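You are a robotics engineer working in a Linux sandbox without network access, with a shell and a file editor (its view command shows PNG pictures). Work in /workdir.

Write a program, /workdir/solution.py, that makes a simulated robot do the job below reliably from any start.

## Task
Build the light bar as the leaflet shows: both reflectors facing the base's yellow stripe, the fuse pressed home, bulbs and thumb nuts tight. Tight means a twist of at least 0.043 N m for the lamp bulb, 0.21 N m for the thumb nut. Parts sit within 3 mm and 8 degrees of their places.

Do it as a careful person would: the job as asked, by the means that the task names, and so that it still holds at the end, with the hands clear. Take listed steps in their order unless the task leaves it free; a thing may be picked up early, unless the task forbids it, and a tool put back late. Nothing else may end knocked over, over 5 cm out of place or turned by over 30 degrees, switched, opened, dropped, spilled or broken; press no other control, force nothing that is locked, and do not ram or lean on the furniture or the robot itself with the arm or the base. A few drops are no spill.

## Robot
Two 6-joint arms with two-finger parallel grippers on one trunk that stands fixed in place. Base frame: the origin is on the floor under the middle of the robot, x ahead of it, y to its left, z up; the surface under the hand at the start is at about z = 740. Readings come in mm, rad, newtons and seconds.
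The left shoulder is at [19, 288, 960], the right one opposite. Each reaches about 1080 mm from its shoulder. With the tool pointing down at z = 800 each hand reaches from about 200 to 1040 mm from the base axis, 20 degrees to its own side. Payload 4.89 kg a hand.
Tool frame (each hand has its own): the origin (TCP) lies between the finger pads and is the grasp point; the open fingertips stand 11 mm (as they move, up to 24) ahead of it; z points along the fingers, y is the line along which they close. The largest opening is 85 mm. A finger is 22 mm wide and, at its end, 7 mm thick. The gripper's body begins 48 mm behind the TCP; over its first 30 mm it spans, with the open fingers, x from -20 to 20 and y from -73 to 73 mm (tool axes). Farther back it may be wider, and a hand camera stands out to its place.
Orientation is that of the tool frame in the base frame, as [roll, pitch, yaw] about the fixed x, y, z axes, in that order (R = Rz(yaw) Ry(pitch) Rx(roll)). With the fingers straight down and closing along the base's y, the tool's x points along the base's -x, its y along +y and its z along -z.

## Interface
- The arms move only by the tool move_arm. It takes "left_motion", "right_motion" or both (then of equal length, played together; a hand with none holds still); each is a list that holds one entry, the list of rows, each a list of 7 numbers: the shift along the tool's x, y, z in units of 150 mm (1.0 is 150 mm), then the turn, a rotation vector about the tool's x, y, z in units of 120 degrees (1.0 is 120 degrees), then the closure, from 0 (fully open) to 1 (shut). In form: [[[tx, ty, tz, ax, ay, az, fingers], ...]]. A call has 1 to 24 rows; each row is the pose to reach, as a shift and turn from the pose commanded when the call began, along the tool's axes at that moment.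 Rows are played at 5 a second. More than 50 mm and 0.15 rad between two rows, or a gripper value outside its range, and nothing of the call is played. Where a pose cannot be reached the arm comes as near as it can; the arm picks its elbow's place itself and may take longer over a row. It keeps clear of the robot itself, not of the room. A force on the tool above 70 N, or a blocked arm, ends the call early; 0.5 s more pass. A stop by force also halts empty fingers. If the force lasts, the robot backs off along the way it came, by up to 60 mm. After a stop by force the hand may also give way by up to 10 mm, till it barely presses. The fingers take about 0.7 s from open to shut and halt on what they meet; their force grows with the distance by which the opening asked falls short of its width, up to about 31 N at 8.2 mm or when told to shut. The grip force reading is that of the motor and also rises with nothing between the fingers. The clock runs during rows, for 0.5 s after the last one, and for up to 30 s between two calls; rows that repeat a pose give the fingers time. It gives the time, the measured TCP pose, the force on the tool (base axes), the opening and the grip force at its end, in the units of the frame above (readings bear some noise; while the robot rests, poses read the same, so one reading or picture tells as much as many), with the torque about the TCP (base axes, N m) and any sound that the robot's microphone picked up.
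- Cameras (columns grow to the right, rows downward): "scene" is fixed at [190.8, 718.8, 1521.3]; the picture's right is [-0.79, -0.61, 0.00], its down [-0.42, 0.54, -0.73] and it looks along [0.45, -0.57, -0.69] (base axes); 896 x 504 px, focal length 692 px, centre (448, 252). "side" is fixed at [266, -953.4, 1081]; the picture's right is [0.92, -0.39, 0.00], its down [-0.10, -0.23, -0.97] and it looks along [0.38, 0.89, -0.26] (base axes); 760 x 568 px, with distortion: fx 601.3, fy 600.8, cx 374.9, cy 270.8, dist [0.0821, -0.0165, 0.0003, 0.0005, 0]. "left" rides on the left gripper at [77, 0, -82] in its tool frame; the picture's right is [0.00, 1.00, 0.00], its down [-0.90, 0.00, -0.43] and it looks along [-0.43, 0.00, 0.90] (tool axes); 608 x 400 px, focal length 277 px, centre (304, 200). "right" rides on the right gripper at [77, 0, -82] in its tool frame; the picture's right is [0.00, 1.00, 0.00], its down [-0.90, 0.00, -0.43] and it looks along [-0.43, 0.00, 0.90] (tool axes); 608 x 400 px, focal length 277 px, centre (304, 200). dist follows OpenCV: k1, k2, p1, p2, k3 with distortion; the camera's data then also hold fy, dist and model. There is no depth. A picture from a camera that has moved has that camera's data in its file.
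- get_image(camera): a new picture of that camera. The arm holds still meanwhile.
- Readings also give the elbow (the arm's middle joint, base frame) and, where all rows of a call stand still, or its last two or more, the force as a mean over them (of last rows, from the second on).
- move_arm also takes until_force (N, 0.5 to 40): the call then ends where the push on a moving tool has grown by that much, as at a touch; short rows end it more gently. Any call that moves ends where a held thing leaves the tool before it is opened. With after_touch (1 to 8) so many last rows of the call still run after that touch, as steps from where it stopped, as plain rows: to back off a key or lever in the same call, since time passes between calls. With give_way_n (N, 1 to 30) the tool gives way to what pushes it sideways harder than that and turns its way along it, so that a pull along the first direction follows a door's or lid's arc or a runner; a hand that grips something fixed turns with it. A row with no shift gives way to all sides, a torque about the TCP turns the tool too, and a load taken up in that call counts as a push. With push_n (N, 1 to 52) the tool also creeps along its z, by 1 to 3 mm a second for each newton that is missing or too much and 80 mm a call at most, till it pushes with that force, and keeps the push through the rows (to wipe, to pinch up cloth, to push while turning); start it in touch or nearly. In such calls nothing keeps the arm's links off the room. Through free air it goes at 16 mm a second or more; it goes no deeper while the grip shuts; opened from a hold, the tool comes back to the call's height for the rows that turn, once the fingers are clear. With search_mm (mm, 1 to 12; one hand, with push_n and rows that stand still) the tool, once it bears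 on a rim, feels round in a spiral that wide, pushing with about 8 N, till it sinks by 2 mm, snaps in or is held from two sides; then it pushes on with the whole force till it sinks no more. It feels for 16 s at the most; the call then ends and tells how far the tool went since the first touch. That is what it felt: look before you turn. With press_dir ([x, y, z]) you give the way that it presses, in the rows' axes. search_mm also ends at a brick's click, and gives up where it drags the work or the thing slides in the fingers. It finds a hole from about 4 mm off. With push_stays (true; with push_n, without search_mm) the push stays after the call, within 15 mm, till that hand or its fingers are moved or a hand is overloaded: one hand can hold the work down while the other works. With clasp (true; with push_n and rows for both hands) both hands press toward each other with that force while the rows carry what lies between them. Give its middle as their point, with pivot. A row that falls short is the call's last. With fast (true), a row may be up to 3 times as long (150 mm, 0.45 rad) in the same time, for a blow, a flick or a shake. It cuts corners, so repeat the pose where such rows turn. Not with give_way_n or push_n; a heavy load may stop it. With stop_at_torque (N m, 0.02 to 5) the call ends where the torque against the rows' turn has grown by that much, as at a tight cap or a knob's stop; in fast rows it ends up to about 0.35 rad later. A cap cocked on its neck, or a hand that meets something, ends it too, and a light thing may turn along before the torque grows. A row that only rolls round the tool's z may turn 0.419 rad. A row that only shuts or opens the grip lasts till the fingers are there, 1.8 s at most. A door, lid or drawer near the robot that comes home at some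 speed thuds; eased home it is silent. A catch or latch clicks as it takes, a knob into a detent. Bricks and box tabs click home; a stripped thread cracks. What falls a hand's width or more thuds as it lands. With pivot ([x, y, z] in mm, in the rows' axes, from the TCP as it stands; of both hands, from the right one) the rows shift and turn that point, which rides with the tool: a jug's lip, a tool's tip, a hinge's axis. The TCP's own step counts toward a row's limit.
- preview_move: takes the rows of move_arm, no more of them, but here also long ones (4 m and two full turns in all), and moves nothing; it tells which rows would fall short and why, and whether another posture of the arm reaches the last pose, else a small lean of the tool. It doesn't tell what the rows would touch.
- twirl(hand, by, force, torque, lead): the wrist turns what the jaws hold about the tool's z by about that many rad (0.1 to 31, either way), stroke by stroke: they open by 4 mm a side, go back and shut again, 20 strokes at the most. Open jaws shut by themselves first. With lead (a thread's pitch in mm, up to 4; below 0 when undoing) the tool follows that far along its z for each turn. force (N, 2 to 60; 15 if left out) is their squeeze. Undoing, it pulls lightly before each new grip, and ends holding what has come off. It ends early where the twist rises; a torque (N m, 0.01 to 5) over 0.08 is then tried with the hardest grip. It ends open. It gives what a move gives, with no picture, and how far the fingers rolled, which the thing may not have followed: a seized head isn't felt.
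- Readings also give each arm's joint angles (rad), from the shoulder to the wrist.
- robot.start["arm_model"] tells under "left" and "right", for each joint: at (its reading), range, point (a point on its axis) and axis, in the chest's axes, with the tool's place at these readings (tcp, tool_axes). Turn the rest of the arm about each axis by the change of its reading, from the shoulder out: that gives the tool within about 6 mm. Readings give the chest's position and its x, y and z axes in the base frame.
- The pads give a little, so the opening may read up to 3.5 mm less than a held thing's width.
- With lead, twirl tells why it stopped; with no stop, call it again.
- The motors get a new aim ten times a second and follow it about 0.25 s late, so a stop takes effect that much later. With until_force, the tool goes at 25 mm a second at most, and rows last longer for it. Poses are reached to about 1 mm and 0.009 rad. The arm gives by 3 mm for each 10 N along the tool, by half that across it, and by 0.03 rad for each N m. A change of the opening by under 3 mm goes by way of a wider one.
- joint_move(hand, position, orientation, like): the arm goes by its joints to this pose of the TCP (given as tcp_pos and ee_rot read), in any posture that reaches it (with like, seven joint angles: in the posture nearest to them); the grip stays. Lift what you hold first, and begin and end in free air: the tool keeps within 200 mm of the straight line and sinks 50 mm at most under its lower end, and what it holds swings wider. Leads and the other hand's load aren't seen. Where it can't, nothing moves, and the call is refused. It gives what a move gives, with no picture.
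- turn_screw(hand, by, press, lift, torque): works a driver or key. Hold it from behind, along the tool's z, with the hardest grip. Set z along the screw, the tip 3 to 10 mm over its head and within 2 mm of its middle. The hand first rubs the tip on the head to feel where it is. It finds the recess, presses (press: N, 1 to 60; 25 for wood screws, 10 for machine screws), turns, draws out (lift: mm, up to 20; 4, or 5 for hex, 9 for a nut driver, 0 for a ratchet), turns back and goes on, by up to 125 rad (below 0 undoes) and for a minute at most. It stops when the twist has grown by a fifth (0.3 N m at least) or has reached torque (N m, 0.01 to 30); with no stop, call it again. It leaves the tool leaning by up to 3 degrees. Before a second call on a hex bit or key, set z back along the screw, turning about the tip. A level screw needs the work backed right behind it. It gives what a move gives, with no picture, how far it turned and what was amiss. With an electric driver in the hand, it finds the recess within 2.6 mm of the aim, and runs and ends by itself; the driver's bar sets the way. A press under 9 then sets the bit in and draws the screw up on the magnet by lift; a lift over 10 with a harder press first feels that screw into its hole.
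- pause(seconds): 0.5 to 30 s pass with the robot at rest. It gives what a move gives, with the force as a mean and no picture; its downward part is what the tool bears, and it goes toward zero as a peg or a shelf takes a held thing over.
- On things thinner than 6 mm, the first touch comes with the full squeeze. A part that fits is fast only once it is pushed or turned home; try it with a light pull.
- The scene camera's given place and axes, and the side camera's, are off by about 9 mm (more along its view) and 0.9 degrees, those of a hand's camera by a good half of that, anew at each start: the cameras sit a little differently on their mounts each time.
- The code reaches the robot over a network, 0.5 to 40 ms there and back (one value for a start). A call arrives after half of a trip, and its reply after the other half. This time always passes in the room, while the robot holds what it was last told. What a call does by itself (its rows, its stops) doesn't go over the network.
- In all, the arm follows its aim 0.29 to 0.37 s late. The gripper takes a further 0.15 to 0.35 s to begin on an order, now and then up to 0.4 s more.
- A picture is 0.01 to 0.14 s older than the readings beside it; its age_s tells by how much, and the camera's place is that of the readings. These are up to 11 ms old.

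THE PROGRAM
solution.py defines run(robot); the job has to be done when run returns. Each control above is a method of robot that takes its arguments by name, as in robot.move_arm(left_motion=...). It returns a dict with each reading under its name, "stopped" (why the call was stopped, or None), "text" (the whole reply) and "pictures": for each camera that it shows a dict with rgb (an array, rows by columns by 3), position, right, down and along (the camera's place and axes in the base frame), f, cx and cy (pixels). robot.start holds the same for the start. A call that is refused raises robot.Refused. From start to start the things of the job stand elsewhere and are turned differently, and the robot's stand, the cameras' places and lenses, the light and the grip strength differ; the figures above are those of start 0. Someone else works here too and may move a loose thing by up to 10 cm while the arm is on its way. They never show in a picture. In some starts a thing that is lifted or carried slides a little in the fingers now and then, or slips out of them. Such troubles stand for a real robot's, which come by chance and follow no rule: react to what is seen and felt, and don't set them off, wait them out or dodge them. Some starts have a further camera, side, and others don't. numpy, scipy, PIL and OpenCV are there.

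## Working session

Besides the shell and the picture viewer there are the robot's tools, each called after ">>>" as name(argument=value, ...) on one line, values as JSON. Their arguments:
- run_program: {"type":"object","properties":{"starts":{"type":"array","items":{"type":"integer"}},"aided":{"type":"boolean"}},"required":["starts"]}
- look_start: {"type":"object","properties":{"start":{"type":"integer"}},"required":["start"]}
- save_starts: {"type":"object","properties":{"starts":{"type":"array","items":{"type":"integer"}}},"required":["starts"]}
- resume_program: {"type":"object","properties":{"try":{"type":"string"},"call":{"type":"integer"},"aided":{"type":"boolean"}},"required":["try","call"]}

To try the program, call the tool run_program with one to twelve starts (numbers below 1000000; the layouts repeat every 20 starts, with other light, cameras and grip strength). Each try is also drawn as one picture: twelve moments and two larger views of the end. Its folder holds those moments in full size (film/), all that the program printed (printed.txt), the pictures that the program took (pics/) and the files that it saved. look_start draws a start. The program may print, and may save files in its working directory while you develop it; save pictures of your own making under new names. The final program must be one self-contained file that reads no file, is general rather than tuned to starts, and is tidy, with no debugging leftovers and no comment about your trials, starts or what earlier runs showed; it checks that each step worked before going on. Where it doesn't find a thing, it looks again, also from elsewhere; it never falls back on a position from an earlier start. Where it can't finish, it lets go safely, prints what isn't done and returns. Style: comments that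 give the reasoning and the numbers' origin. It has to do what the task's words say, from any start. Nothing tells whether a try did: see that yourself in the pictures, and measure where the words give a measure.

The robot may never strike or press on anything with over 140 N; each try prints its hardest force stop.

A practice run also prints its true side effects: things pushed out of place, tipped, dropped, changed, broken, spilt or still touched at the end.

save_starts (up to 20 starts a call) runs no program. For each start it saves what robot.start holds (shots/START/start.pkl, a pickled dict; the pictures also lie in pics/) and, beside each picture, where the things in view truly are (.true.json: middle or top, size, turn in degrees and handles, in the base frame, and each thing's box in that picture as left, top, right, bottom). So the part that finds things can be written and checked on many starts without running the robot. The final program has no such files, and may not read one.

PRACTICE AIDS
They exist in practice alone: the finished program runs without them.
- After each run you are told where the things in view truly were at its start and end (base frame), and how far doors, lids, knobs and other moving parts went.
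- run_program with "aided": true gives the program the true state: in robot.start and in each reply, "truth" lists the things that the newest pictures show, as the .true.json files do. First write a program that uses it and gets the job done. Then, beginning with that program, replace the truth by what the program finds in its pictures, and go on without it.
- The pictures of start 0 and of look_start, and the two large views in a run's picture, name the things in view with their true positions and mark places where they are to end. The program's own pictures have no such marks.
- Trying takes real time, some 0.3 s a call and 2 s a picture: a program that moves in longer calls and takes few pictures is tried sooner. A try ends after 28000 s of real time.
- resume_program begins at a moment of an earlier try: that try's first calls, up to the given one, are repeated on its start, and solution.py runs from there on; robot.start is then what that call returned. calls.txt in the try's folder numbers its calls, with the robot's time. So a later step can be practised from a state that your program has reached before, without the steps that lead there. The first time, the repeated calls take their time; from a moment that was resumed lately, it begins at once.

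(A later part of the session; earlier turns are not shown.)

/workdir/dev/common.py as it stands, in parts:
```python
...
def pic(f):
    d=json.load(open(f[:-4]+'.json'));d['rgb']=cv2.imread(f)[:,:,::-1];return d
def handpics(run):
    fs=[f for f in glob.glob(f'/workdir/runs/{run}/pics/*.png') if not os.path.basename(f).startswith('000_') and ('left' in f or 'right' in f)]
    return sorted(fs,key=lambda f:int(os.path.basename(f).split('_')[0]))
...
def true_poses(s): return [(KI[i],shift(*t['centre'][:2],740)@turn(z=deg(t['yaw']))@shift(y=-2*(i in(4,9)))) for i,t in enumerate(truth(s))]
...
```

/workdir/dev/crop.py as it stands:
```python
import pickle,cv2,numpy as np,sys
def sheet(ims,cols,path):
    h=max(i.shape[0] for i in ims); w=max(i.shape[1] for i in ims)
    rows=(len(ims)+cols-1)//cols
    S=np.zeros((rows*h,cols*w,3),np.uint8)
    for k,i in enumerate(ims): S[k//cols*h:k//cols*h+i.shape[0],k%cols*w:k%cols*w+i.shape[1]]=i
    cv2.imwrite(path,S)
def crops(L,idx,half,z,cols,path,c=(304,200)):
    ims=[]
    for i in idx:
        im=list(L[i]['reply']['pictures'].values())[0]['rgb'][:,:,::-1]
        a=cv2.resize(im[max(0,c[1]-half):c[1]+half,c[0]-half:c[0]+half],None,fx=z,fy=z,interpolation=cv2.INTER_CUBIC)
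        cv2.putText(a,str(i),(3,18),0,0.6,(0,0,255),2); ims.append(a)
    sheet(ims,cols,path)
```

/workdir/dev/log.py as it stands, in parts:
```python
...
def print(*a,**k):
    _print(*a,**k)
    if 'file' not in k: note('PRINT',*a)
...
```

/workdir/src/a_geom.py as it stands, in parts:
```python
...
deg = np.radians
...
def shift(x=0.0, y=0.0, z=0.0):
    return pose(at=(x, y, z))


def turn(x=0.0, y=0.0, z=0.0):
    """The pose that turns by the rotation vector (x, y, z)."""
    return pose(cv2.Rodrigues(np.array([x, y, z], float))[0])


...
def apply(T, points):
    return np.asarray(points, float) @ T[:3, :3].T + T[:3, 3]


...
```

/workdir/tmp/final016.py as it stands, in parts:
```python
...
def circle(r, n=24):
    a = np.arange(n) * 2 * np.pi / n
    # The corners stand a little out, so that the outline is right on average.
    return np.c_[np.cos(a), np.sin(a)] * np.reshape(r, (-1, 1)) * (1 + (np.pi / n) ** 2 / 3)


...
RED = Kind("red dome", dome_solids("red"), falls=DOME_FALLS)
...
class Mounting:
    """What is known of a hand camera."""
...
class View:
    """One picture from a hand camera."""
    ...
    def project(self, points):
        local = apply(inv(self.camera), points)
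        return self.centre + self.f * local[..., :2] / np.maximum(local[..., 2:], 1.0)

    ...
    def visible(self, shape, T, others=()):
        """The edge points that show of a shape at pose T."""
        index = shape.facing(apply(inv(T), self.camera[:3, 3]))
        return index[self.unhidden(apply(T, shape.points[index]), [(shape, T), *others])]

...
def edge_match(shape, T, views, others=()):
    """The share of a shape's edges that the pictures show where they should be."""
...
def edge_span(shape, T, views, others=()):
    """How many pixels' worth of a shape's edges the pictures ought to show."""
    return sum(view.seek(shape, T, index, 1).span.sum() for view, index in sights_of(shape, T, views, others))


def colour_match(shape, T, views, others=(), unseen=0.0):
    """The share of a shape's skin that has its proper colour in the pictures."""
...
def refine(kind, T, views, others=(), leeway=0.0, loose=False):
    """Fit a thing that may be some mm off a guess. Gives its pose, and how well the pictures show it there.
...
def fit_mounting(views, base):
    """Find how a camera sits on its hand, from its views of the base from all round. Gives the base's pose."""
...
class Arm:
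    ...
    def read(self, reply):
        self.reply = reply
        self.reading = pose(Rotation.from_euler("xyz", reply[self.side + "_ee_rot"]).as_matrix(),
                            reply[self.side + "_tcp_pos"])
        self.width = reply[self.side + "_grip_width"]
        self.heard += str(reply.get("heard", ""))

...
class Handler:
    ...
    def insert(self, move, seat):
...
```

>>> run_program(starts=[200,201,202,203,204,205,206,207,208,209])

```text
start 200: the program ran to its end; ended at 1402 s after 654 calls; force stops 0; side effects: none; picture: runs/016_start200/film.png
truly, at the start (base frame, mm): light bar base middle [719.0, -56.0, 802.0], turned -91.0 degrees; thrust bush middle [573.0, -63.0, 745.0], turned -31.0 degrees; gear wheel middle [591.0, 219.0, 749.0], turned -32.0 degrees; worm motor middle [504.0, 258.0, 749.0], turned -35.0 degrees; lamp reflector middle [729.0, 477.0, 770.0], turned -170.0 degrees; lens dome middle [784.0, 327.0, 794.0], turned -107.0 degrees; thrust bush middle [534.0, -193.0, 745.0], turned -47.0 degrees; gear wheel middle [486.0, -427.0, 749.0], turned -94.0 degrees; worm motor middle [483.0, -267.0, 749.0], turned 59.0 degrees; lamp reflector middle [602.0, -477.0, 770.0], turned -89.0 degrees; lens dome middle [783.0, -357.0, 794.0], turned -42.0 degrees; diamond mirror middle [714.0, 202.0, 775.0], turned -42.0 degrees; centre cover middle [581.0, -321.0, 790.0], turned -4.0 degrees; lamp bulb middle [637.0, 337.0, 764.0], turned 69.0 degrees; thumb nut middle [578.0, -134.0, 748.0], turned 84.0 degrees; lamp bulb middle [599.0, 286.0, 764.0], turned -101.0 degrees
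truly, at the end (base frame, mm): light bar base middle [719.0, -56.0, 802.0], turned -91.0 degrees; thrust bush middle [721.0, 49.0, 759.0], turned -48.0 degrees; gear wheel middle [721.0, 49.0, 773.0], turned 89.0 degrees; worm motor middle [744.0, 15.0, 769.0], turned -90.0 degrees; lamp reflector middle [723.0, 49.0, 804.0], turned -90.0 degrees; lens dome middle [784.0, 327.0, 794.0], turned -107.0 degrees; thrust bush middle [717.0, -160.0, 759.0], turned -43.0 degrees; gear wheel middle [717.0, -161.0, 773.0], turned 89.0 degrees; worm motor middle [742.0, -128.0, 769.0], turned -91.0 degrees; lamp reflector middle [719.0, -160.0, 804.0], turned -92.0 degrees; lens dome middle [783.0, -357.0, 794.0], turned -42.0 degrees; diamond mirror middle [714.0, 202.0, 775.0], turned -42.0 degrees; centre cover middle [581.0, -321.0, 790.0], turned -4.0 degrees; lamp bulb middle [721.0, 49.0, 801.0], turned 42.0 degrees; thumb nut middle [578.0, -134.0, 748.0], turned 84.0 degrees; lamp bulb middle [717.0, -161.0, 801.0], turned -124.0 degrees
Trying again: the red dome has been moved.
Trying again: the red dome has been moved.
Trying again: the red dome has been moved.
Trying again: the red dome has been moved.
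Trying again: the red dome has been moved.
Trying again: the red dome has been moved.
Trying again: the red dome has been moved.
Trying again: the red dome has been moved.
Trying again: the red dome has been moved.
Trying again: the red dome has been moved.
Trying again: the red dome has been moved.
Trying again: the red dome has been moved.
Stopping: no way was found to fit the fuse.
Not fitted: fuse, mirror, red dome, amber dome, cover, thumb nut, thumb nut.

start 201: the program ran to its end; ended at 1683 s after 763 calls; force stops 0; side effects: none; picture: runs/016_start201/film.png
truly, at the start (base frame, mm): light bar base middle [753.0, -140.0, 802.0], turned -94.0 degrees; thrust bush middle [726.0, -378.0, 745.0], turned 88.0 degrees; gear wheel middle [519.0, 157.0, 749.0], turned -103.0 degrees; worm motor middle [930.0, 189.0, 749.0], turned -20.0 degrees; lamp reflector middle [601.0, 160.0, 770.0], turned -71.0 degrees; lens dome middle [738.0, 177.0, 794.0], turned 17.0 degrees; thrust bush middle [609.0, -240.0, 745.0], turned -95.0 degrees; gear wheel middle [511.0, -317.0, 749.0], turned -156.0 degrees; worm motor middle [529.0, -223.0, 749.0], turned -170.0 degrees; lamp reflector middle [578.0, -591.0, 770.0], turned -12.0 degrees; lens dome middle [836.0, -459.0, 794.0], turned 92.0 degrees; diamond mirror middle [606.0, -160.0, 775.0], turned 156.0 degrees; centre cover middle [676.0, -464.0, 790.0], turned -83.0 degrees; lamp bulb middle [537.0, 243.0, 764.0], turned -114.0 degrees; thumb nut middle [505.0, -61.0, 748.0], turned -106.0 degrees; lamp bulb middle [633.0, -38.0, 764.0], turned -150.0 degrees
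truly, at the end (base frame, mm): light bar base middle [753.0, -140.0, 802.0], turned -94.0 degrees; thrust bush middle [746.0, -245.0, 759.0], turned 143.0 degrees; gear wheel middle [759.0, -35.0, 773.0], turned -93.0 degrees; worm motor middle [781.0, -70.0, 769.0], turned -94.0 degrees; lamp reflector middle [762.0, -35.0, 804.0], turned -93.0 degrees; lens dome middle [759.0, -44.0, 808.0], turned 87.0 degrees; thrust bush middle [759.0, -36.0, 759.0], turned -66.0 degrees; gear wheel middle [746.0, -245.0, 773.0], turned -94.0 degrees; worm motor middle [772.0, -214.0, 769.0], turned -94.0 degrees; lamp reflector middle [749.0, -245.0, 804.0], turned -94.0 degrees; lens dome middle [746.0, -236.0, 808.0], turned -94.0 degrees; diamond mirror middle [753.0, -140.0, 789.0], turned -138.0 degrees; centre cover middle [753.0, -141.0, 812.0], turned 86.0 degrees; lamp bulb middle [760.0, -35.0, 801.0], turned -138.0 degrees; thumb nut middle [713.0, -138.0, 859.0], turned -156.0 degrees; lamp bulb middle [746.0, -245.0, 801.0], turned -171.0 degrees
Trying again: the gear does not seem to sit in its place.
The light bar is built.

start 202: the program ran to its end; ended at 1568 s after 628 calls; force stops 0; side effects: none; picture: runs/016_start202/film.png
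truly, at the start (base frame, mm): light bar base middle [785.0, -80.0, 802.0], turned -90.0 degrees; thrust bush middle [544.0, 3.0, 745.0], turned -145.0 degrees; gear wheel middle [773.0, 303.0, 749.0], turned 126.0 degrees; worm motor middle [729.0, 211.0, 749.0], turned -148.0 degrees; lamp reflector middle [709.0, 420.0, 770.0], turned 112.0 degrees; lens dome middle [972.0, 231.0, 794.0], turned 133.0 degrees; thrust bush middle [560.0, -120.0, 745.0], turned 130.0 degrees; gear wheel middle [625.0, -279.0, 749.0], turned 161.0 degrees; worm motor middle [579.0, -409.0, 749.0], turned 163.0 degrees; lamp reflector middle [741.0, -369.0, 770.0], turned -133.0 degrees; lens dome middle [893.0, -468.0, 794.0], turned 126.0 degrees; diamond mirror middle [548.0, 298.0, 775.0], turned -54.0 degrees; centre cover middle [688.0, -590.0, 790.0], turned 70.0 degrees; lamp bulb middle [892.0, -54.0, 764.0], turned -89.0 degrees; thumb nut middle [849.0, -306.0, 748.0], turned -57.0 degrees; lamp bulb middle [674.0, 22.0, 764.0], turned 87.0 degrees
truly, at the end (base frame, mm): light bar base middle [785.0, -80.0, 802.0], turned -90.0 degrees; thrust bush middle [785.0, 25.0, 759.0], turned -144.0 degrees; gear wheel middle [786.0, 25.0, 773.0], turned 90.0 degrees; worm motor middle [809.0, -9.0, 769.0], turned -90.0 degrees; lamp reflector middle [788.0, 25.0, 804.0], turned -90.0 degrees; lens dome middle [786.0, 16.0, 808.0], turned 90.0 degrees; thrust bush middle [786.0, -185.0, 759.0], turned 117.0 degrees; gear wheel middle [786.0, -185.0, 773.0], turned -89.0 degrees; worm motor middle [809.0, -152.0, 769.0], turned -90.0 degrees; lamp reflector middle [788.0, -185.0, 804.0], turned -90.0 degrees; lens dome middle [786.0, -176.0, 808.0], turned -90.0 degrees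; diamond mirror middle [785.0, -80.0, 789.0], turned -45.0 degrees; centre cover middle [785.0, -79.0, 812.0], turned -90.0 degrees; lamp bulb middle [785.0, -185.0, 801.0], turned -71.0 degrees; thumb nut middle [745.0, -80.0, 859.0], turned -145.0 degrees; lamp bulb middle [785.0, 25.0, 801.0], turned 84.0 degrees
Trying again: the cover has slipped out of the fingers.
The light bar is built.

start 203: the program ran to its end; ended at 1541 s after 634 calls; force stops 0; side effects: none; picture: runs/016_start203/film.png
truly, at the start (base frame, mm): light bar base middle [802.0, -97.0, 802.0], turned -93.0 degrees; thrust bush middle [835.0, -355.0, 745.0], turned 48.0 degrees; gear wheel middle [580.0, 121.0, 749.0], turned -96.0 degrees; worm motor middle [608.0, 370.0, 749.0], turned 137.0 degrees; lamp reflector middle [660.0, 103.0, 770.0], turned 8.0 degrees; lens dome middle [815.0, 212.0, 794.0], turned -70.0 degrees; thrust bush middle [676.0, -298.0, 745.0], turned 88.0 degrees; gear wheel middle [599.0, -394.0, 749.0], turned -87.0 degrees; worm motor middle [784.0, -587.0, 749.0], turned -38.0 degrees; lamp reflector middle [626.0, -230.0, 770.0], turned -22.0 degrees; lens dome middle [937.0, -478.0, 794.0], turned -90.0 degrees; diamond mirror middle [623.0, 183.0, 775.0], turned 102.0 degrees; centre cover middle [686.0, -406.0, 790.0], turned 0.0 degrees; lamp bulb middle [556.0, 52.0, 764.0], turned 3.0 degrees; thumb nut middle [587.0, -155.0, 748.0], turned 36.0 degrees; lamp bulb middle [604.0, 244.0, 764.0], turned -63.0 degrees
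truly, at the end (base frame, mm): light bar base middle [802.0, -97.0, 802.0], turned -93.0 degrees; thrust bush middle [796.0, -202.0, 759.0], turned 41.0 degrees; gear wheel middle [808.0, 8.0, 773.0], turned -93.0 degrees; worm motor middle [830.0, -27.0, 769.0], turned -93.0 degrees; lamp reflector middle [810.0, 7.0, 804.0], turned -93.0 degrees; lens dome middle [807.0, -1.0, 808.0], turned 87.0 degrees; thrust bush middle [808.0, 7.0, 759.0], turned 163.0 degrees; gear wheel middle [796.0, -202.0, 773.0], turned -94.0 degrees; worm motor middle [822.0, -170.0, 769.0], turned -93.0 degrees; lamp reflector middle [798.0, -202.0, 804.0], turned -94.0 degrees; lens dome middle [796.0, -194.0, 808.0], turned -93.0 degrees; diamond mirror middle [802.0, -97.0, 789.0], turned 132.0 degrees; centre cover middle [801.0, -97.0, 812.0], turned 87.0 degrees; lamp bulb middle [796.0, -202.0, 801.0], turned -25.0 degrees; thumb nut middle [762.0, -95.0, 859.0], turned 1.0 degrees; lamp bulb middle [807.0, 7.0, 801.0], turned -58.0 degrees
Trying again: the fuse is not where it was.
Trying again: the fuse has slipped out of the fingers.
The light bar is built.

start 204: the program ran to its end; ended at 2024 s after 926 calls; force stops 0; side effects: none; picture: runs/016_start204/film.png
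truly, at the start (base frame, mm): light bar base middle [800.0, -25.0, 802.0], turned -95.0 degrees; thrust bush middle [649.0, -63.0, 745.0], turned -177.0 degrees; gear wheel middle [659.0, 241.0, 749.0], turned -100.0 degrees; worm motor middle [763.0, 239.0, 749.0], turned 53.0 degrees; lamp reflector middle [603.0, 397.0, 770.0], turned -111.0 degrees; lens dome middle [749.0, 398.0, 794.0], turned 164.0 degrees; thrust bush middle [589.0, -88.0, 745.0], turned 76.0 degrees; gear wheel middle [633.0, -182.0, 749.0], turned -16.0 degrees; worm motor middle [596.0, -359.0, 749.0], turned -23.0 degrees; lamp reflector middle [573.0, -443.0, 770.0], turned 101.0 degrees; lens dome middle [1002.0, -346.0, 794.0], turned 42.0 degrees; diamond mirror middle [548.0, 166.0, 775.0], turned 169.0 degrees; centre cover middle [794.0, -473.0, 790.0], turned -121.0 degrees; lamp bulb middle [583.0, 301.0, 764.0], turned -23.0 degrees; thumb nut middle [553.0, -209.0, 748.0], turned -133.0 degrees; lamp bulb middle [554.0, 118.0, 764.0], turned -24.0 degrees
truly, at the end (base frame, mm): light bar base middle [800.0, -25.0, 802.0], turned -95.0 degrees; thrust bush middle [791.0, -129.0, 759.0], turned -169.0 degrees; gear wheel middle [808.0, 79.0, 773.0], turned 85.0 degrees; worm motor middle [830.0, 44.0, 769.0], turned -94.0 degrees; lamp reflector middle [811.0, 79.0, 804.0], turned -95.0 degrees; lens dome middle [808.0, 71.0, 808.0], turned 85.0 degrees; thrust bush middle [808.0, 79.0, 759.0], turned 79.0 degrees; gear wheel middle [792.0, -129.0, 773.0], turned 85.0 degrees; worm motor middle [818.0, -98.0, 769.0], turned -94.0 degrees; lamp reflector middle [794.0, -129.0, 804.0], turned -95.0 degrees; lens dome middle [792.0, -121.0, 808.0], turned -94.0 degrees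; diamond mirror middle [799.0, -25.0, 789.0], turned 130.0 degrees; centre cover middle [800.0, -25.0, 812.0], turned -95.0 degrees; lamp bulb middle [808.0, 80.0, 801.0], turned -24.0 degrees; thumb nut middle [760.0, -22.0, 859.0], turned -156.0 degrees; lamp bulb middle [791.0, -129.0, 801.0], turned -73.0 degrees
Trying again: the bush is not between the fingers.
Trying again: the reflector has been moved.
Trying again: the amber dome has slipped out of the fingers.
Trying again: the amber dome does not go into its place.
The light bar is built.

start 205: the program ran to its end; ended at 1856 s after 815 calls; force stops 0; side effects: none; picture: runs/016_start205/film.png
truly, at the start (base frame, mm): light bar base middle [812.0, 68.0, 802.0], turned -91.0 degrees; thrust bush middle [604.0, 271.0, 745.0], turned 30.0 degrees; gear wheel middle [620.0, 524.0, 749.0], turned 135.0 degrees; worm motor middle [726.0, 565.0, 749.0], turned 71.0 degrees; lamp reflector middle [711.0, 384.0, 770.0], turned -56.0 degrees; lens dome middle [929.0, 451.0, 794.0], turned 118.0 degrees; thrust bush middle [540.0, -126.0, 745.0], turned 133.0 degrees; gear wheel middle [646.0, -134.0, 749.0], turned -107.0 degrees; worm motor middle [565.0, -290.0, 749.0], turned 21.0 degrees; lamp reflector middle [781.0, -303.0, 770.0], turned 91.0 degrees; lens dome middle [906.0, -323.0, 794.0], turned -87.0 degrees; diamond mirror middle [609.0, 455.0, 775.0], turned -98.0 degrees; centre cover middle [652.0, -304.0, 790.0], turned 19.0 degrees; lamp bulb middle [792.0, 285.0, 764.0], turned -164.0 degrees; thumb nut middle [676.0, 19.0, 748.0], turned 72.0 degrees; lamp bulb middle [711.0, 318.0, 764.0], turned 111.0 degrees
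truly, at the end (base frame, mm): light bar base middle [812.0, 68.0, 802.0], turned -90.0 degrees; thrust bush middle [813.0, 173.0, 759.0], turned 28.0 degrees; gear wheel middle [812.0, 173.0, 773.0], turned 90.0 degrees; worm motor middle [837.0, 139.0, 769.0], turned -91.0 degrees; lamp reflector middle [815.0, 173.0, 804.0], turned -90.0 degrees; lens dome middle [812.0, 164.0, 808.0], turned 90.0 degrees; thrust bush middle [811.0, -36.0, 759.0], turned 152.0 degrees; gear wheel middle [811.0, -36.0, 773.0], turned -91.0 degrees; worm motor middle [835.0, -4.0, 769.0], turned -90.0 degrees; lamp reflector middle [813.0, -36.0, 804.0], turned -91.0 degrees; lens dome middle [811.0, -27.0, 808.0], turned -90.0 degrees; diamond mirror middle [812.0, 68.0, 789.0], turned -135.0 degrees; centre cover middle [812.0, 69.0, 812.0], turned -91.0 degrees; lamp bulb middle [811.0, -37.0, 801.0], turned 170.0 degrees; thumb nut middle [852.0, 68.0, 859.0], turned 58.0 degrees; lamp bulb middle [812.0, 173.0, 801.0], turned 103.0 degrees
Trying again: the bush has slipped out of the fingers.
Trying again: the motor is not between the fingers.
Trying again: the cover has slipped out of the fingers.
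The light bar is built.

start 206: the program ran to its end; ended at 1446 s after 565 calls; force stops 0; side effects: none; picture: runs/016_start206/film.png
truly, at the start (base frame, mm): light bar base middle [735.0, -30.0, 802.0], turned -90.0 degrees; thrust bush middle [621.0, -89.0, 745.0], turned 13.0 degrees; gear wheel middle [638.0, 260.0, 749.0], turned 50.0 degrees; worm motor middle [843.0, 434.0, 749.0], turned 83.0 degrees; lamp reflector middle [578.0, 336.0, 770.0], turned -1.0 degrees; lens dome middle [786.0, 292.0, 794.0], turned 89.0 degrees; thrust bush middle [581.0, -221.0, 745.0], turned 24.0 degrees; gear wheel middle [509.0, -275.0, 749.0], turned -92.0 degrees; worm motor middle [549.0, -346.0, 749.0], turned -110.0 degrees; lamp reflector middle [849.0, -215.0, 770.0], turned -77.0 degrees; lens dome middle [700.0, -335.0, 794.0], turned -82.0 degrees; diamond mirror middle [576.0, 180.0, 775.0], turned 77.0 degrees; centre cover middle [677.0, -505.0, 790.0], turned 71.0 degrees; lamp bulb middle [687.0, 460.0, 764.0], turned -8.0 degrees; thumb nut middle [612.0, -163.0, 748.0], turned 133.0 degrees; lamp bulb middle [514.0, -29.0, 764.0], turned -71.0 degrees
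truly, at the end (base frame, mm): light bar base middle [735.0, -30.0, 802.0], turned -90.0 degrees; thrust bush middle [736.0, 75.0, 759.0], turned -2.0 degrees; gear wheel middle [736.0, 75.0, 773.0], turned -90.0 degrees; lamp reflector middle [738.0, 75.0, 804.0], turned -89.0 degrees; lens dome middle [735.0, 66.0, 808.0], turned 90.0 degrees; thrust bush middle [736.0, -135.0, 759.0], turned 15.0 degrees; gear wheel middle [735.0, -135.0, 773.0], turned -90.0 degrees; worm motor middle [759.0, -102.0, 769.0], turned -90.0 degrees; lamp reflector middle [737.0, -135.0, 804.0], turned -90.0 degrees; lens dome middle [736.0, -127.0, 808.0], turned -90.0 degrees; diamond mirror middle [735.0, -30.0, 789.0], turned 45.0 degrees; centre cover middle [735.0, -30.0, 812.0], turned -90.0 degrees; lamp bulb middle [735.0, 75.0, 801.0], turned -46.0 degrees; thumb nut middle [775.0, -30.0, 859.0], turned 104.0 degrees; lamp bulb middle [735.0, -135.0, 801.0], turned -95.0 degrees; thumb nut middle [695.0, -30.0, 859.0], turned -78.0 degrees
The light bar is built.

start 207: the program ran to its end; ended at 1645 s after 768 calls; force stops 0; side effects: none; picture: runs/016_start207/film.png
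truly, at the start (base frame, mm): light bar base middle [678.0, -113.0, 802.0], turned -92.0 degrees; thrust bush middle [491.0, 84.0, 745.0], turned 50.0 degrees; gear wheel middle [411.0, 86.0, 749.0], turned -88.0 degrees; worm motor middle [697.0, 244.0, 749.0], turned -166.0 degrees; lamp reflector middle [537.0, 166.0, 770.0], turned 162.0 degrees; lens dome middle [568.0, 292.0, 794.0], turned 81.0 degrees; thrust bush middle [455.0, -415.0, 745.0], turned -101.0 degrees; gear wheel middle [501.0, -317.0, 749.0], turned 32.0 degrees; worm motor middle [512.0, -436.0, 749.0], turned 11.0 degrees; lamp reflector middle [562.0, -611.0, 770.0], turned 104.0 degrees; lens dome middle [827.0, -505.0, 794.0], turned 103.0 degrees; diamond mirror middle [524.0, -119.0, 775.0], turned 35.0 degrees; centre cover middle [622.0, -436.0, 790.0], turned 5.0 degrees; lamp bulb middle [412.0, -15.0, 764.0], turned -158.0 degrees; thumb nut middle [493.0, -183.0, 748.0], turned 110.0 degrees; lamp bulb middle [550.0, 45.0, 764.0], turned -160.0 degrees
truly, at the end (base frame, mm): light bar base middle [678.0, -113.0, 802.0], turned -92.0 degrees; thrust bush middle [681.0, -8.0, 759.0], turned 10.0 degrees; gear wheel middle [681.0, -9.0, 773.0], turned -92.0 degrees; worm motor middle [704.0, -43.0, 769.0], turned -92.0 degrees; lamp reflector middle [683.0, -9.0, 804.0], turned -92.0 degrees; lens dome middle [682.0, -17.0, 808.0], turned 88.0 degrees; thrust bush middle [674.0, -218.0, 759.0], turned -87.0 degrees; gear wheel middle [673.0, -218.0, 773.0], turned 88.0 degrees; worm motor middle [699.0, -186.0, 769.0], turned -92.0 degrees; lamp reflector middle [676.0, -218.0, 804.0], turned -93.0 degrees; lens dome middle [674.0, -210.0, 808.0], turned -92.0 degrees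; diamond mirror middle [678.0, -113.0, 789.0], turned 43.0 degrees; centre cover middle [678.0, -113.0, 812.0], turned 88.0 degrees; lamp bulb middle [674.0, -218.0, 801.0], turned 178.0 degrees; thumb nut middle [638.0, -112.0, 859.0], turned 73.0 degrees; lamp bulb middle [681.0, -8.0, 801.0], turned -166.0 degrees
Trying again: the bush has slipped out of the fingers.
Trying again: the red dome has slipped out of the fingers.
The light bar is built.

start 208: the program ran to its end; ended at 1431 s after 599 calls; force stops 0; side effects: none; picture: runs/016_start208/film.png
truly, at the start (base frame, mm): light bar base middle [818.0, 37.0, 802.0], turned -94.0 degrees; thrust bush middle [687.0, -39.0, 745.0], turned -96.0 degrees; gear wheel middle [600.0, 280.0, 749.0], turned 8.0 degrees; worm motor middle [578.0, 368.0, 749.0], turned 161.0 degrees; lamp reflector middle [748.0, 281.0, 770.0], turned -77.0 degrees; lens dome middle [1034.0, 289.0, 794.0], turned 78.0 degrees; thrust bush middle [626.0, -153.0, 745.0], turned 2.0 degrees; gear wheel middle [833.0, -424.0, 749.0], turned -45.0 degrees; worm motor middle [616.0, -236.0, 749.0], turned 134.0 degrees; lamp reflector middle [628.0, -321.0, 770.0], turned -95.0 degrees; lens dome middle [854.0, -249.0, 794.0], turned 92.0 degrees; diamond mirror middle [700.0, 478.0, 775.0], turned -29.0 degrees; centre cover middle [712.0, -269.0, 790.0], turned -10.0 degrees; lamp bulb middle [685.0, 94.0, 764.0], turned -132.0 degrees; thumb nut middle [650.0, -90.0, 748.0], turned -166.0 degrees; lamp bulb middle [670.0, 350.0, 764.0], turned 156.0 degrees
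truly, at the end (base frame, mm): light bar base middle [818.0, 37.0, 802.0], turned -94.0 degrees; thrust bush middle [825.0, 141.0, 759.0], turned -67.0 degrees; gear wheel middle [825.0, 142.0, 773.0], turned -93.0 degrees; worm motor middle [846.0, 107.0, 769.0], turned -93.0 degrees; lamp reflector middle [827.0, 142.0, 804.0], turned -93.0 degrees; lens dome middle [824.0, 133.0, 808.0], turned 87.0 degrees; thrust bush middle [812.0, -68.0, 759.0], turned 12.0 degrees; gear wheel middle [812.0, -68.0, 773.0], turned 86.0 degrees; worm motor middle [838.0, -36.0, 769.0], turned -93.0 degrees; lamp reflector middle [814.0, -69.0, 804.0], turned -94.0 degrees; lens dome middle [813.0, -59.0, 808.0], turned -94.0 degrees; diamond mirror middle [818.0, 37.0, 789.0], turned -138.0 degrees; centre cover middle [819.0, 36.0, 812.0], turned 86.0 degrees; lamp bulb middle [812.0, -68.0, 801.0], turned -146.0 degrees; thumb nut middle [858.0, 34.0, 859.0], turned -178.0 degrees; lamp bulb middle [825.0, 142.0, 801.0], turned 151.0 degrees
The light bar is built.

start 209: the program ran to its end; ended at 1680 s after 720 calls; force stops 0; side effects: none; picture: runs/016_start209/film.png
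truly, at the start (base frame, mm): light bar base middle [722.0, -66.0, 802.0], turned -88.0 degrees; thrust bush middle [596.0, 35.0, 745.0], turned -89.0 degrees; gear wheel middle [538.0, 154.0, 749.0], turned 54.0 degrees; worm motor middle [456.0, 122.0, 749.0], turned 24.0 degrees; lamp reflector middle [689.0, 166.0, 770.0], turned -27.0 degrees; lens dome middle [647.0, 351.0, 794.0], turned -69.0 degrees; thrust bush middle [565.0, -107.0, 745.0], turned 9.0 degrees; gear wheel middle [483.0, -293.0, 749.0], turned -87.0 degrees; worm motor middle [564.0, -316.0, 749.0], turned -65.0 degrees; lamp reflector middle [534.0, -495.0, 770.0], turned -18.0 degrees; lens dome middle [826.0, -447.0, 794.0], turned 25.0 degrees; diamond mirror middle [505.0, 283.0, 775.0], turned 178.0 degrees; centre cover middle [664.0, -387.0, 790.0], turned 10.0 degrees; lamp bulb middle [505.0, -177.0, 764.0], turned -125.0 degrees; thumb nut middle [447.0, -110.0, 748.0], turned 163.0 degrees; lamp bulb middle [609.0, 175.0, 764.0], turned -107.0 degrees
truly, at the end (base frame, mm): light bar base middle [722.0, -66.0, 802.0], turned -88.0 degrees; thrust bush middle [719.0, 38.0, 759.0], turned -87.0 degrees; gear wheel middle [719.0, 38.0, 773.0], turned -88.0 degrees; worm motor middle [744.0, 6.0, 769.0], turned -88.0 degrees; lamp reflector middle [722.0, 38.0, 804.0], turned -87.0 degrees; lens dome middle [720.0, 29.0, 808.0], turned 92.0 degrees; thrust bush middle [726.0, -171.0, 759.0], turned -4.0 degrees; gear wheel middle [726.0, -171.0, 773.0], turned 92.0 degrees; worm motor middle [749.0, -137.0, 769.0], turned -88.0 degrees; lamp reflector middle [728.0, -172.0, 804.0], turned -89.0 degrees; lens dome middle [726.0, -163.0, 808.0], turned -88.0 degrees; diamond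 mirror middle [723.0, -67.0, 789.0], turned 137.0 degrees; centre cover middle [723.0, -67.0, 812.0], turned 92.0 degrees; lamp bulb middle [726.0, -171.0, 801.0], turned -127.0 degrees; thumb nut middle [762.0, -65.0, 859.0], turned 88.0 degrees; lamp bulb middle [719.0, 38.0, 801.0], turned -124.0 degrees
Trying again: the gear is not where it was.
Trying again: the gear does not seem to sit in its place.
Trying again: the motor has slipped out of the fingers.
The light bar is built.
```

View /workdir/runs/016_start200/film.png

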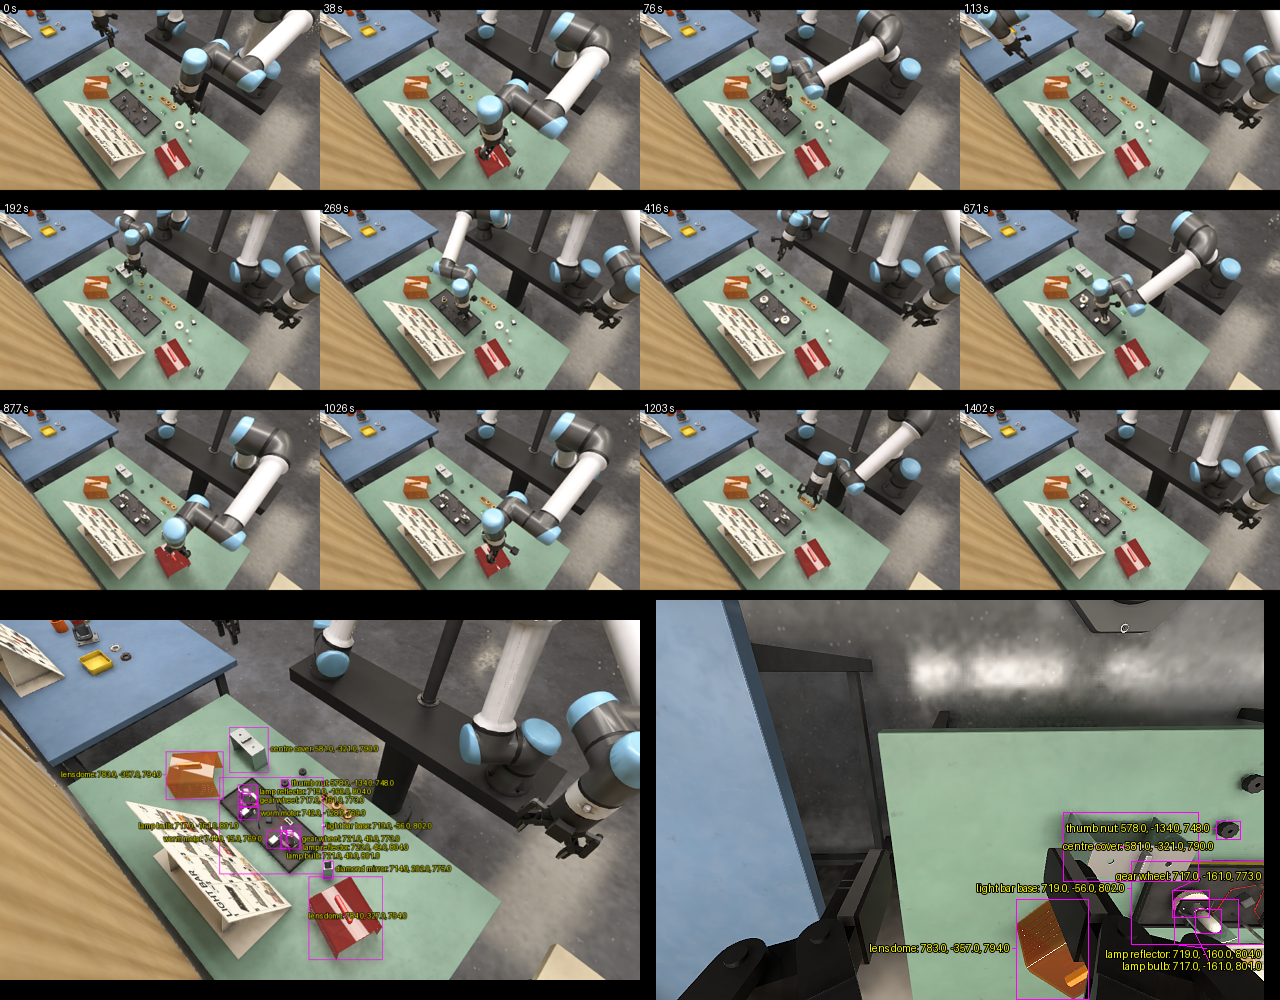

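```bash
cd /workdir/runs/016_start200; ls; ls pics | wc -l; ls pics | grep png | tail -90 | tr '\n' ' '; tail -40 calls.txt | cut -c1-160; cat /workdir/dev/common.py
```

```text
calls.txt
film
film.png
pics
printed.txt
solution.py
294
307_left.png 320_left.png 324_left.png 331_left.png 336_left.png 347_left.png 350_left.png 366_left.png 370_left.png 380_left.png 383_left.png 394_left.png 406_left.png 414_right.png 424_right.png 427_right.png 432_right.png 444_right.png 452_left.png 456_left.png 460_left.png 463_left.png 467_left.png 470_left.png 474_left.png 479_left.png 482_left.png 486_left.png 489_left.png 492_left.png 496_left.png 500_left.png 504_left.png 507_left.png 510_left.png 513_left.png 518_left.png 523_left.png 527_left.png 530_left.png 533_left.png 536_left.png 541_left.png 545_left.png 548_left.png 552_left.png 555_left.png 558_left.png 562_left.png 566_left.png 569_left.png 573_left.png 576_left.png 579_left.png 583_left.png 587_left.png 590_left.png 593_left.png 596_left.png 600_left.png 605_left.png 609_left.png 612_left.png 615_left.png 618_left.png 621_left.png 627_left.png 632_left.png 635_left.png 638_left.png 641_left.png 644_left.png 649_left.png 654_left.png 658_left.png 661_left.png 664_left.png 667_left.png 672_left.png 676_left.png 679_left.png 682_left.png 685_left.png 688_left.png 693_left.png 697_left.png 700_left.png 703_left.png 706_left.png 709_left.png 615 1306.0 s pause
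616 1306.0 s get_image
617 1311.2 s move_arm
618 1313.9 s move_arm
619 1314.9 s pause
620 1315.0 s get_image
621 1318.7 s move_arm
622 1319.8 s pause
623 1319.8 s get_image
624 1323.6 s move_arm
625 1324.6 s pause
626 1324.7 s get_image
627 1328.4 s move_arm
628 1329.5 s pause
629 1329.5 s get_image
630 1333.2 s move_arm
631 1334.3 s pause
632 1334.3 s get_image
633 1352.1 s move_arm
634 1353.8 s move_arm
635 1354.9 s pause
636 1354.9 s get_image
637 1360.1 s move_arm
638 1362.8 s move_arm
639 1363.8 s pause
640 1363.9 s get_image
641 1367.6 s move_arm
642 1368.7 s pause
643 1368.7 s get_image
644 1372.5 s move_arm
645 1373.5 s pause
646 1373.6 s get_image
647 1377.3 s move_arm
648 1378.3 s pause
649 1378.4 s get_image
650 1382.2 s move_arm
651 1383.2 s pause
652 1383.2 s get_image
653 1400.5 s move_arm
654 1402.2 s move_arm
import glob,pickle,sys,os
SRC=os.path.join(os.path.dirname(os.path.abspath(__file__)),'..','src')
for f in sorted(glob.glob(SRC+'/[a-z]_*.py')): exec(compile(open(f).read(),f,'exec'))
np.set_printoptions(suppress=True,precision=2,linewidth=170)
from crop import sheet
import json
def pic(f):
    d=json.load(open(f[:-4]+'.json'));d['rgb']=cv2.imread(f)[:,:,::-1];return d
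def handpics(run):
    fs=[f for f in glob.glob(f'/workdir/runs/{run}/pics/*.png') if not os.path.basename(f).startswith('000_') and ('left' in f or 'right' in f)]
    return sorted(fs,key=lambda f:int(os.path.basename(f).split('_')[0]))
RUNS={0:'006_start0',1:'006_start1',**{s:f'007_start{s}' for s in(4,6,8,11,15,17,18)}}
def truth(s):
    d={}
    return max((json.load(open(f))['things'] for f in glob.glob(f'/workdir/shots/{s%20}/pics/*.true.json')),key=len)
def survey(s):
    L=pickle.load(open(f'/workdir/runs/{RUNS[s]}/log.pkl','rb'));M={h:Mounting() for h in('left','right')};V=[]
    for f,(h,tag,r) in zip(handpics(RUNS[s]),L):
        v=View(pic(f),M[h],85.);v.cam=h;v.tag=tag;v.last=r;V.append(v)
    return V,M
def detected(s):
    V,M=survey(s);o,found=pickle.load(open(f'/workdir/tmp/det{s}.pkl','rb'))
    for h in M: M[h].offset=o[h];M[h].slack=3
    for v in V: v.mask_hand()
    return V,M,found
def views_of(run,s):
    L=pickle.load(open(f'/workdir/runs/{run}/log.pkl','rb'));o,found=pickle.load(open(f'/workdir/tmp/det{s}.pkl','rb'));M={h:Mounting() for h in o};V=[]
    for h in M: M[h].offset=o[h];M[h].slack=3
    for f,(h,tag,w) in zip(handpics(run),L):
        v=View(pic(f),M[h],w);v.cam=h;v.tag=tag;V.append(v)
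    return V,M,found
KINDS={k.name:k for k in PARTS+(BASE,LEAFLET,HOLDER)}
def peek(*a): pass
def note(*a):
    if a[0] is not None and os.environ.get("NOTES","1")=="1": print("   ",*a)
KI={0:BASE,1:BUSH,2:GEAR,3:MOTOR,4:REFLECTOR,5:RED,6:BUSH,7:GEAR,8:MOTOR,9:REFLECTOR,10:AMBER,11:MIRROR,12:COVER,13:BULB,14:NUT,15:BULB}
def true_poses(s): return [(KI[i],shift(*t['centre'][:2],740)@turn(z=deg(t['yaw']))@shift(y=-2*(i in(4,9)))) for i,t in enumerate(truth(s))]
def run_views(run,idx=None):
    L=pickle.load(open(f'/workdir/runs/{run}/views.pkl','rb'));fs=handpics(run)[-len(L):];V={}
    for i in (range(len(L)) if idx is None else idx):
        l=L[i];m=Mounting();m.offset=l['offset'];m.slack=l['slack'];m.bench=l['bench'];v=View(pic(fs[i]),m,l['width']);v.log=l;v.i=i
        v.things=[(KINDS[n],v.tool@l['in_hand'] if j==l['load'] else T) for j,(n,T,lost,seated) in enumerate(l['things']) if not lost]
        v.load=(KINDS[l['things'][l['load']][0]],v.tool@l['in_hand']) if l['load'] else None
        V[i]=v
    return V
def fitter_at(run,ck,s):
    import types
    F=Fitter(types.SimpleNamespace(start=pickle.load(open(f'/workdir/shots/{s%20}/start.pkl','rb'))))
    d=pickle.load(open(f'/workdir/runs/{run}/ck{ck}.pkl','rb'));F.bench.outline=d['outline']
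    for t,x in zip(F.bench.things,d['things']): vars(t).update(x)
    return F
```

```bash
cd /workdir/dev; cat > /tmp/w.py <<'EOF'
__file__='/workdir/dev/common.py'
import sys;sys.path.insert(0,'/workdir/dev')
exec(open('/workdir/dev/common.py').read())
fs=[f for f in handpics('016_start200') if 'left' in f]
m=Mounting();V=[View(pic(f),m,85.) for f in fs[1:15]]
base=fit_mounting(V,shift(719,-56,740)@turn(z=deg(-91)));print(base[:3,3],m.offset[:3,3])
pickle.dump(m.offset,open('/tmp/m200.pkl','wb'))
tp=true_poses(0);T=[T for k,T in tp if k is RED][0]
T,me=refine(RED,T,V,[],5);print(T[:3,3],me)
ims=[]
for n in (452,474):
    v=View(pic(f'/workdir/runs/016_start200/pics/{n}_left.png'),m,85.)
    print(edge_span(RED.shape,T,[v]),edge_match(RED.shape,T,[v]),colour_match(RED.shape,T,[v]))
    im=cv2.resize(v.rgb[:,:,::-1].copy(),None,fx=1.5,fy=1.5)
    for p in v.project(apply(T,RED.shape.points[v.visible(RED.shape,T)])): cv2.circle(im,tuple(np.int32(p*1.5+.25)),1,(255,0,0),-1)
    ims.append(im)
cv2.imwrite('/workdir/tmp/w200.png',np.hstack(ims))
EOF
python /tmp/w.py
```

```text
[718.69 -55.76 740.  ] [ 1.03  2.07 15.19]
[784.14 327.01 740.  ] 0.7046120141830279
119.37580010699303 0.0537051532704059 0.6187721885892092
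113.06364436418895 0.06393734234145479 0.6100172947784742
```

View /workdir/tmp/w200.png

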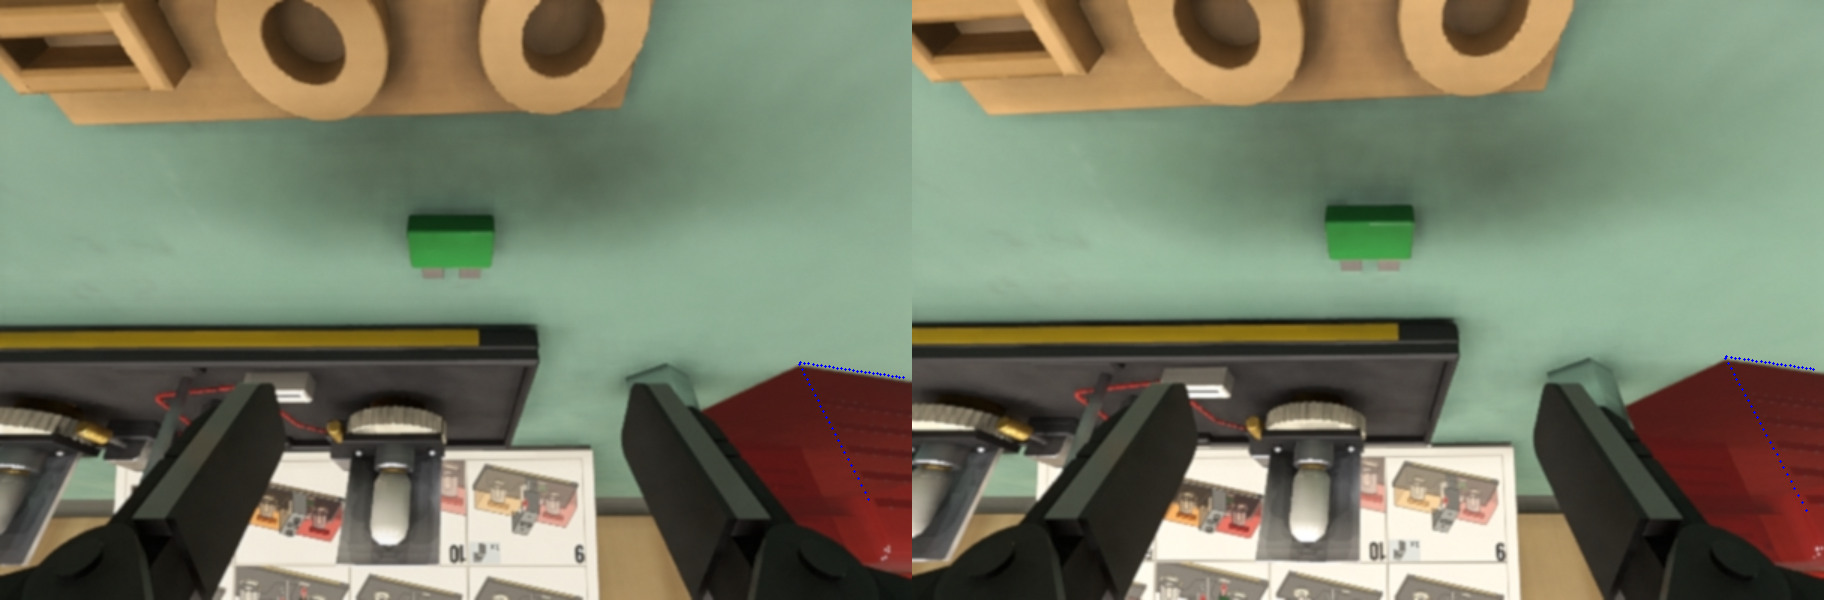

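```bash
cd /workdir/dev; cat crop.py; cat > cs.py <<'EOF'
# cs.py RUN FIRST LAST -> contact sheet of hand pictures (by ordinal)
import sys,glob,os,cv2,numpy as np
run=sys.argv[1];a,b=int(sys.argv[2]),int(sys.argv[3]);sc=float(sys.argv[4]) if len(sys.argv)>4 else .5
fs=sorted([f for f in glob.glob(f'/workdir/runs/{run}/pics/*.png') if not os.path.basename(f).startswith('000_')],key=lambda f:int(os.path.basename(f).split('_')[0]))
ims=[]
for i in range(a,min(b,len(fs))):
    im=cv2.resize(cv2.imread(fs[i]),None,fx=sc,fy=sc,interpolation=cv2.INTER_AREA);cv2.putText(im,f'{i} {os.path.basename(fs[i])[:-4]}',(3,14),0,.5,(0,255,255),1);ims.append(im)
n=max(1,int(1830/ims[0].shape[1]))
while len(ims)%n: ims.append(ims[0]*0)
cv2.imwrite('/workdir/tmp/cs.png',np.vstack([np.hstack(ims[i:i+n]) for i in range(0,len(ims),n)]));print(len(fs))
EOF
python cs.py 016_start201 39 69
```

```text
import pickle,cv2,numpy as np,sys
def sheet(ims,cols,path):
    h=max(i.shape[0] for i in ims); w=max(i.shape[1] for i in ims)
    rows=(len(ims)+cols-1)//cols
    S=np.zeros((rows*h,cols*w,3),np.uint8)
    for k,i in enumerate(ims): S[k//cols*h:k//cols*h+i.shape[0],k%cols*w:k%cols*w+i.shape[1]]=i
    cv2.imwrite(path,S)
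def crops(L,idx,half,z,cols,path,c=(304,200)):
    ims=[]
    for i in idx:
        im=list(L[i]['reply']['pictures'].values())[0]['rgb'][:,:,::-1]
        a=cv2.resize(im[max(0,c[1]-half):c[1]+half,c[0]-half:c[0]+half],None,fx=z,fy=z,interpolation=cv2.INTER_CUBIC)
        cv2.putText(a,str(i),(3,18),0,0.6,(0,0,255),2); ims.append(a)
    sheet(ims,cols,path)
133
```

View /workdir/tmp/cs.png

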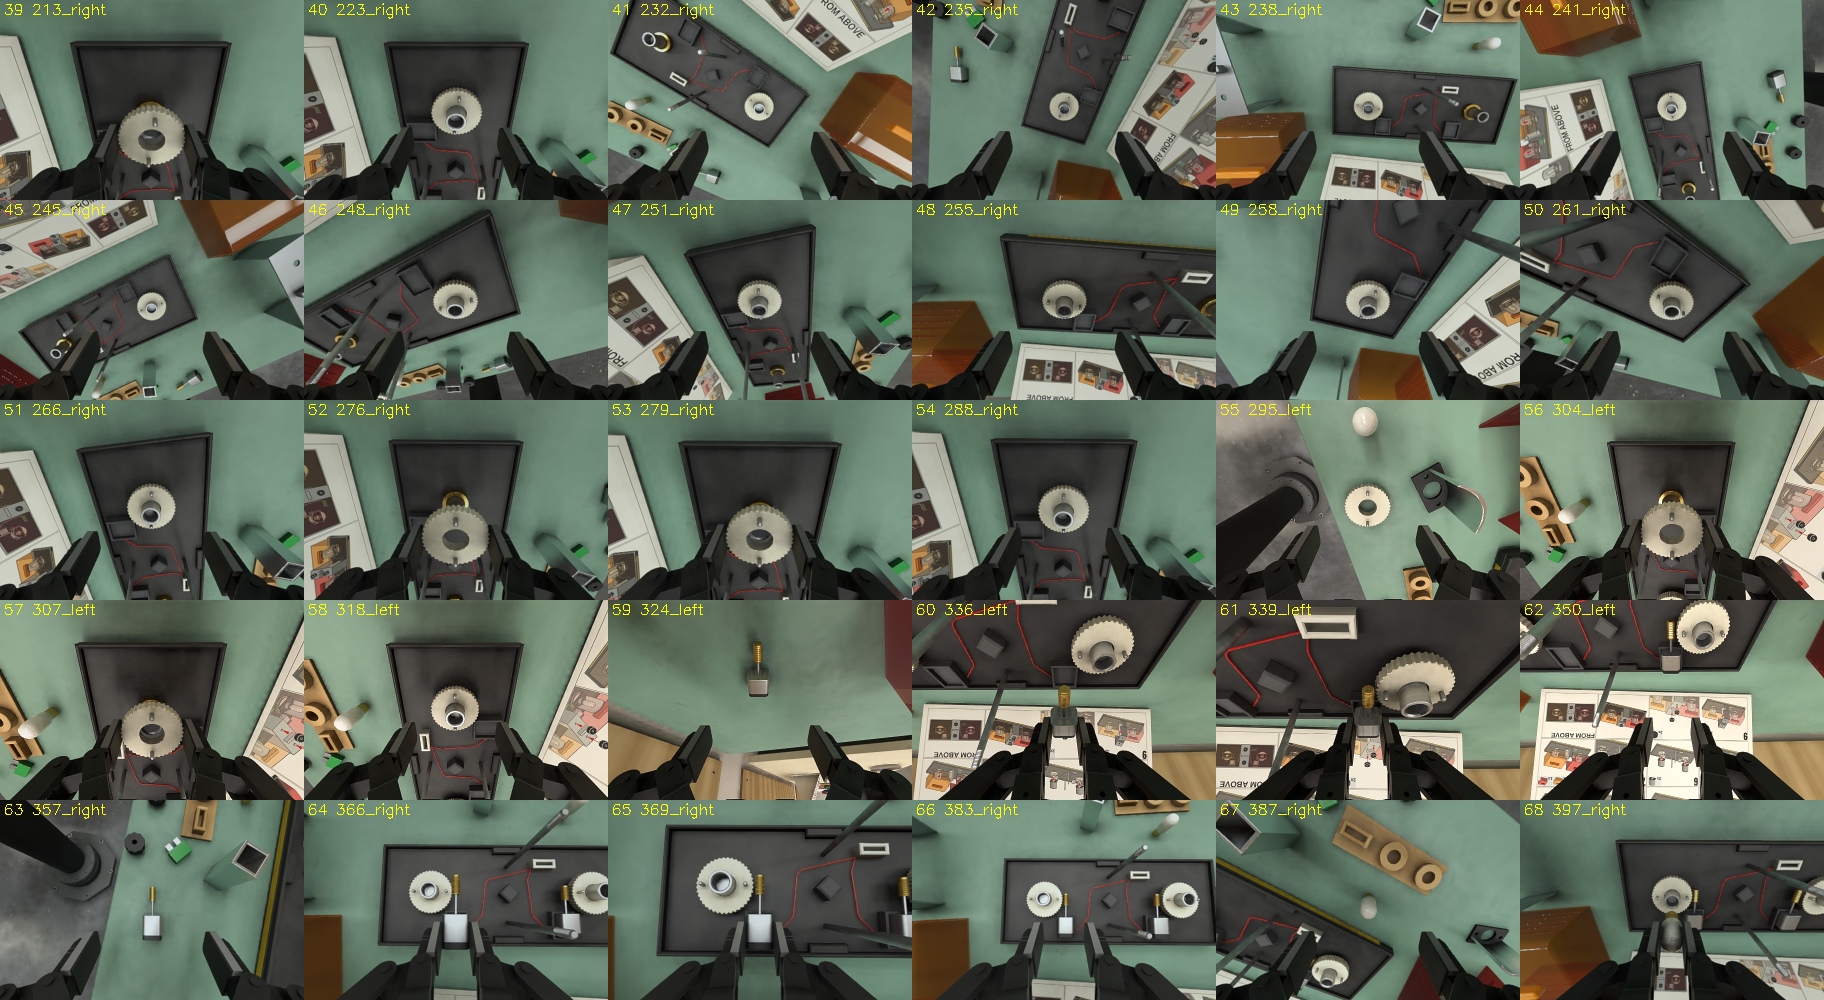

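```bash
cd /workdir/dev; python cs.py 016_start209 37 85 0.375; cp ../tmp/cs.png ../tmp/cs1.png; python cs.py 016_start204 29 53 0.5
```

```text
142
154
```

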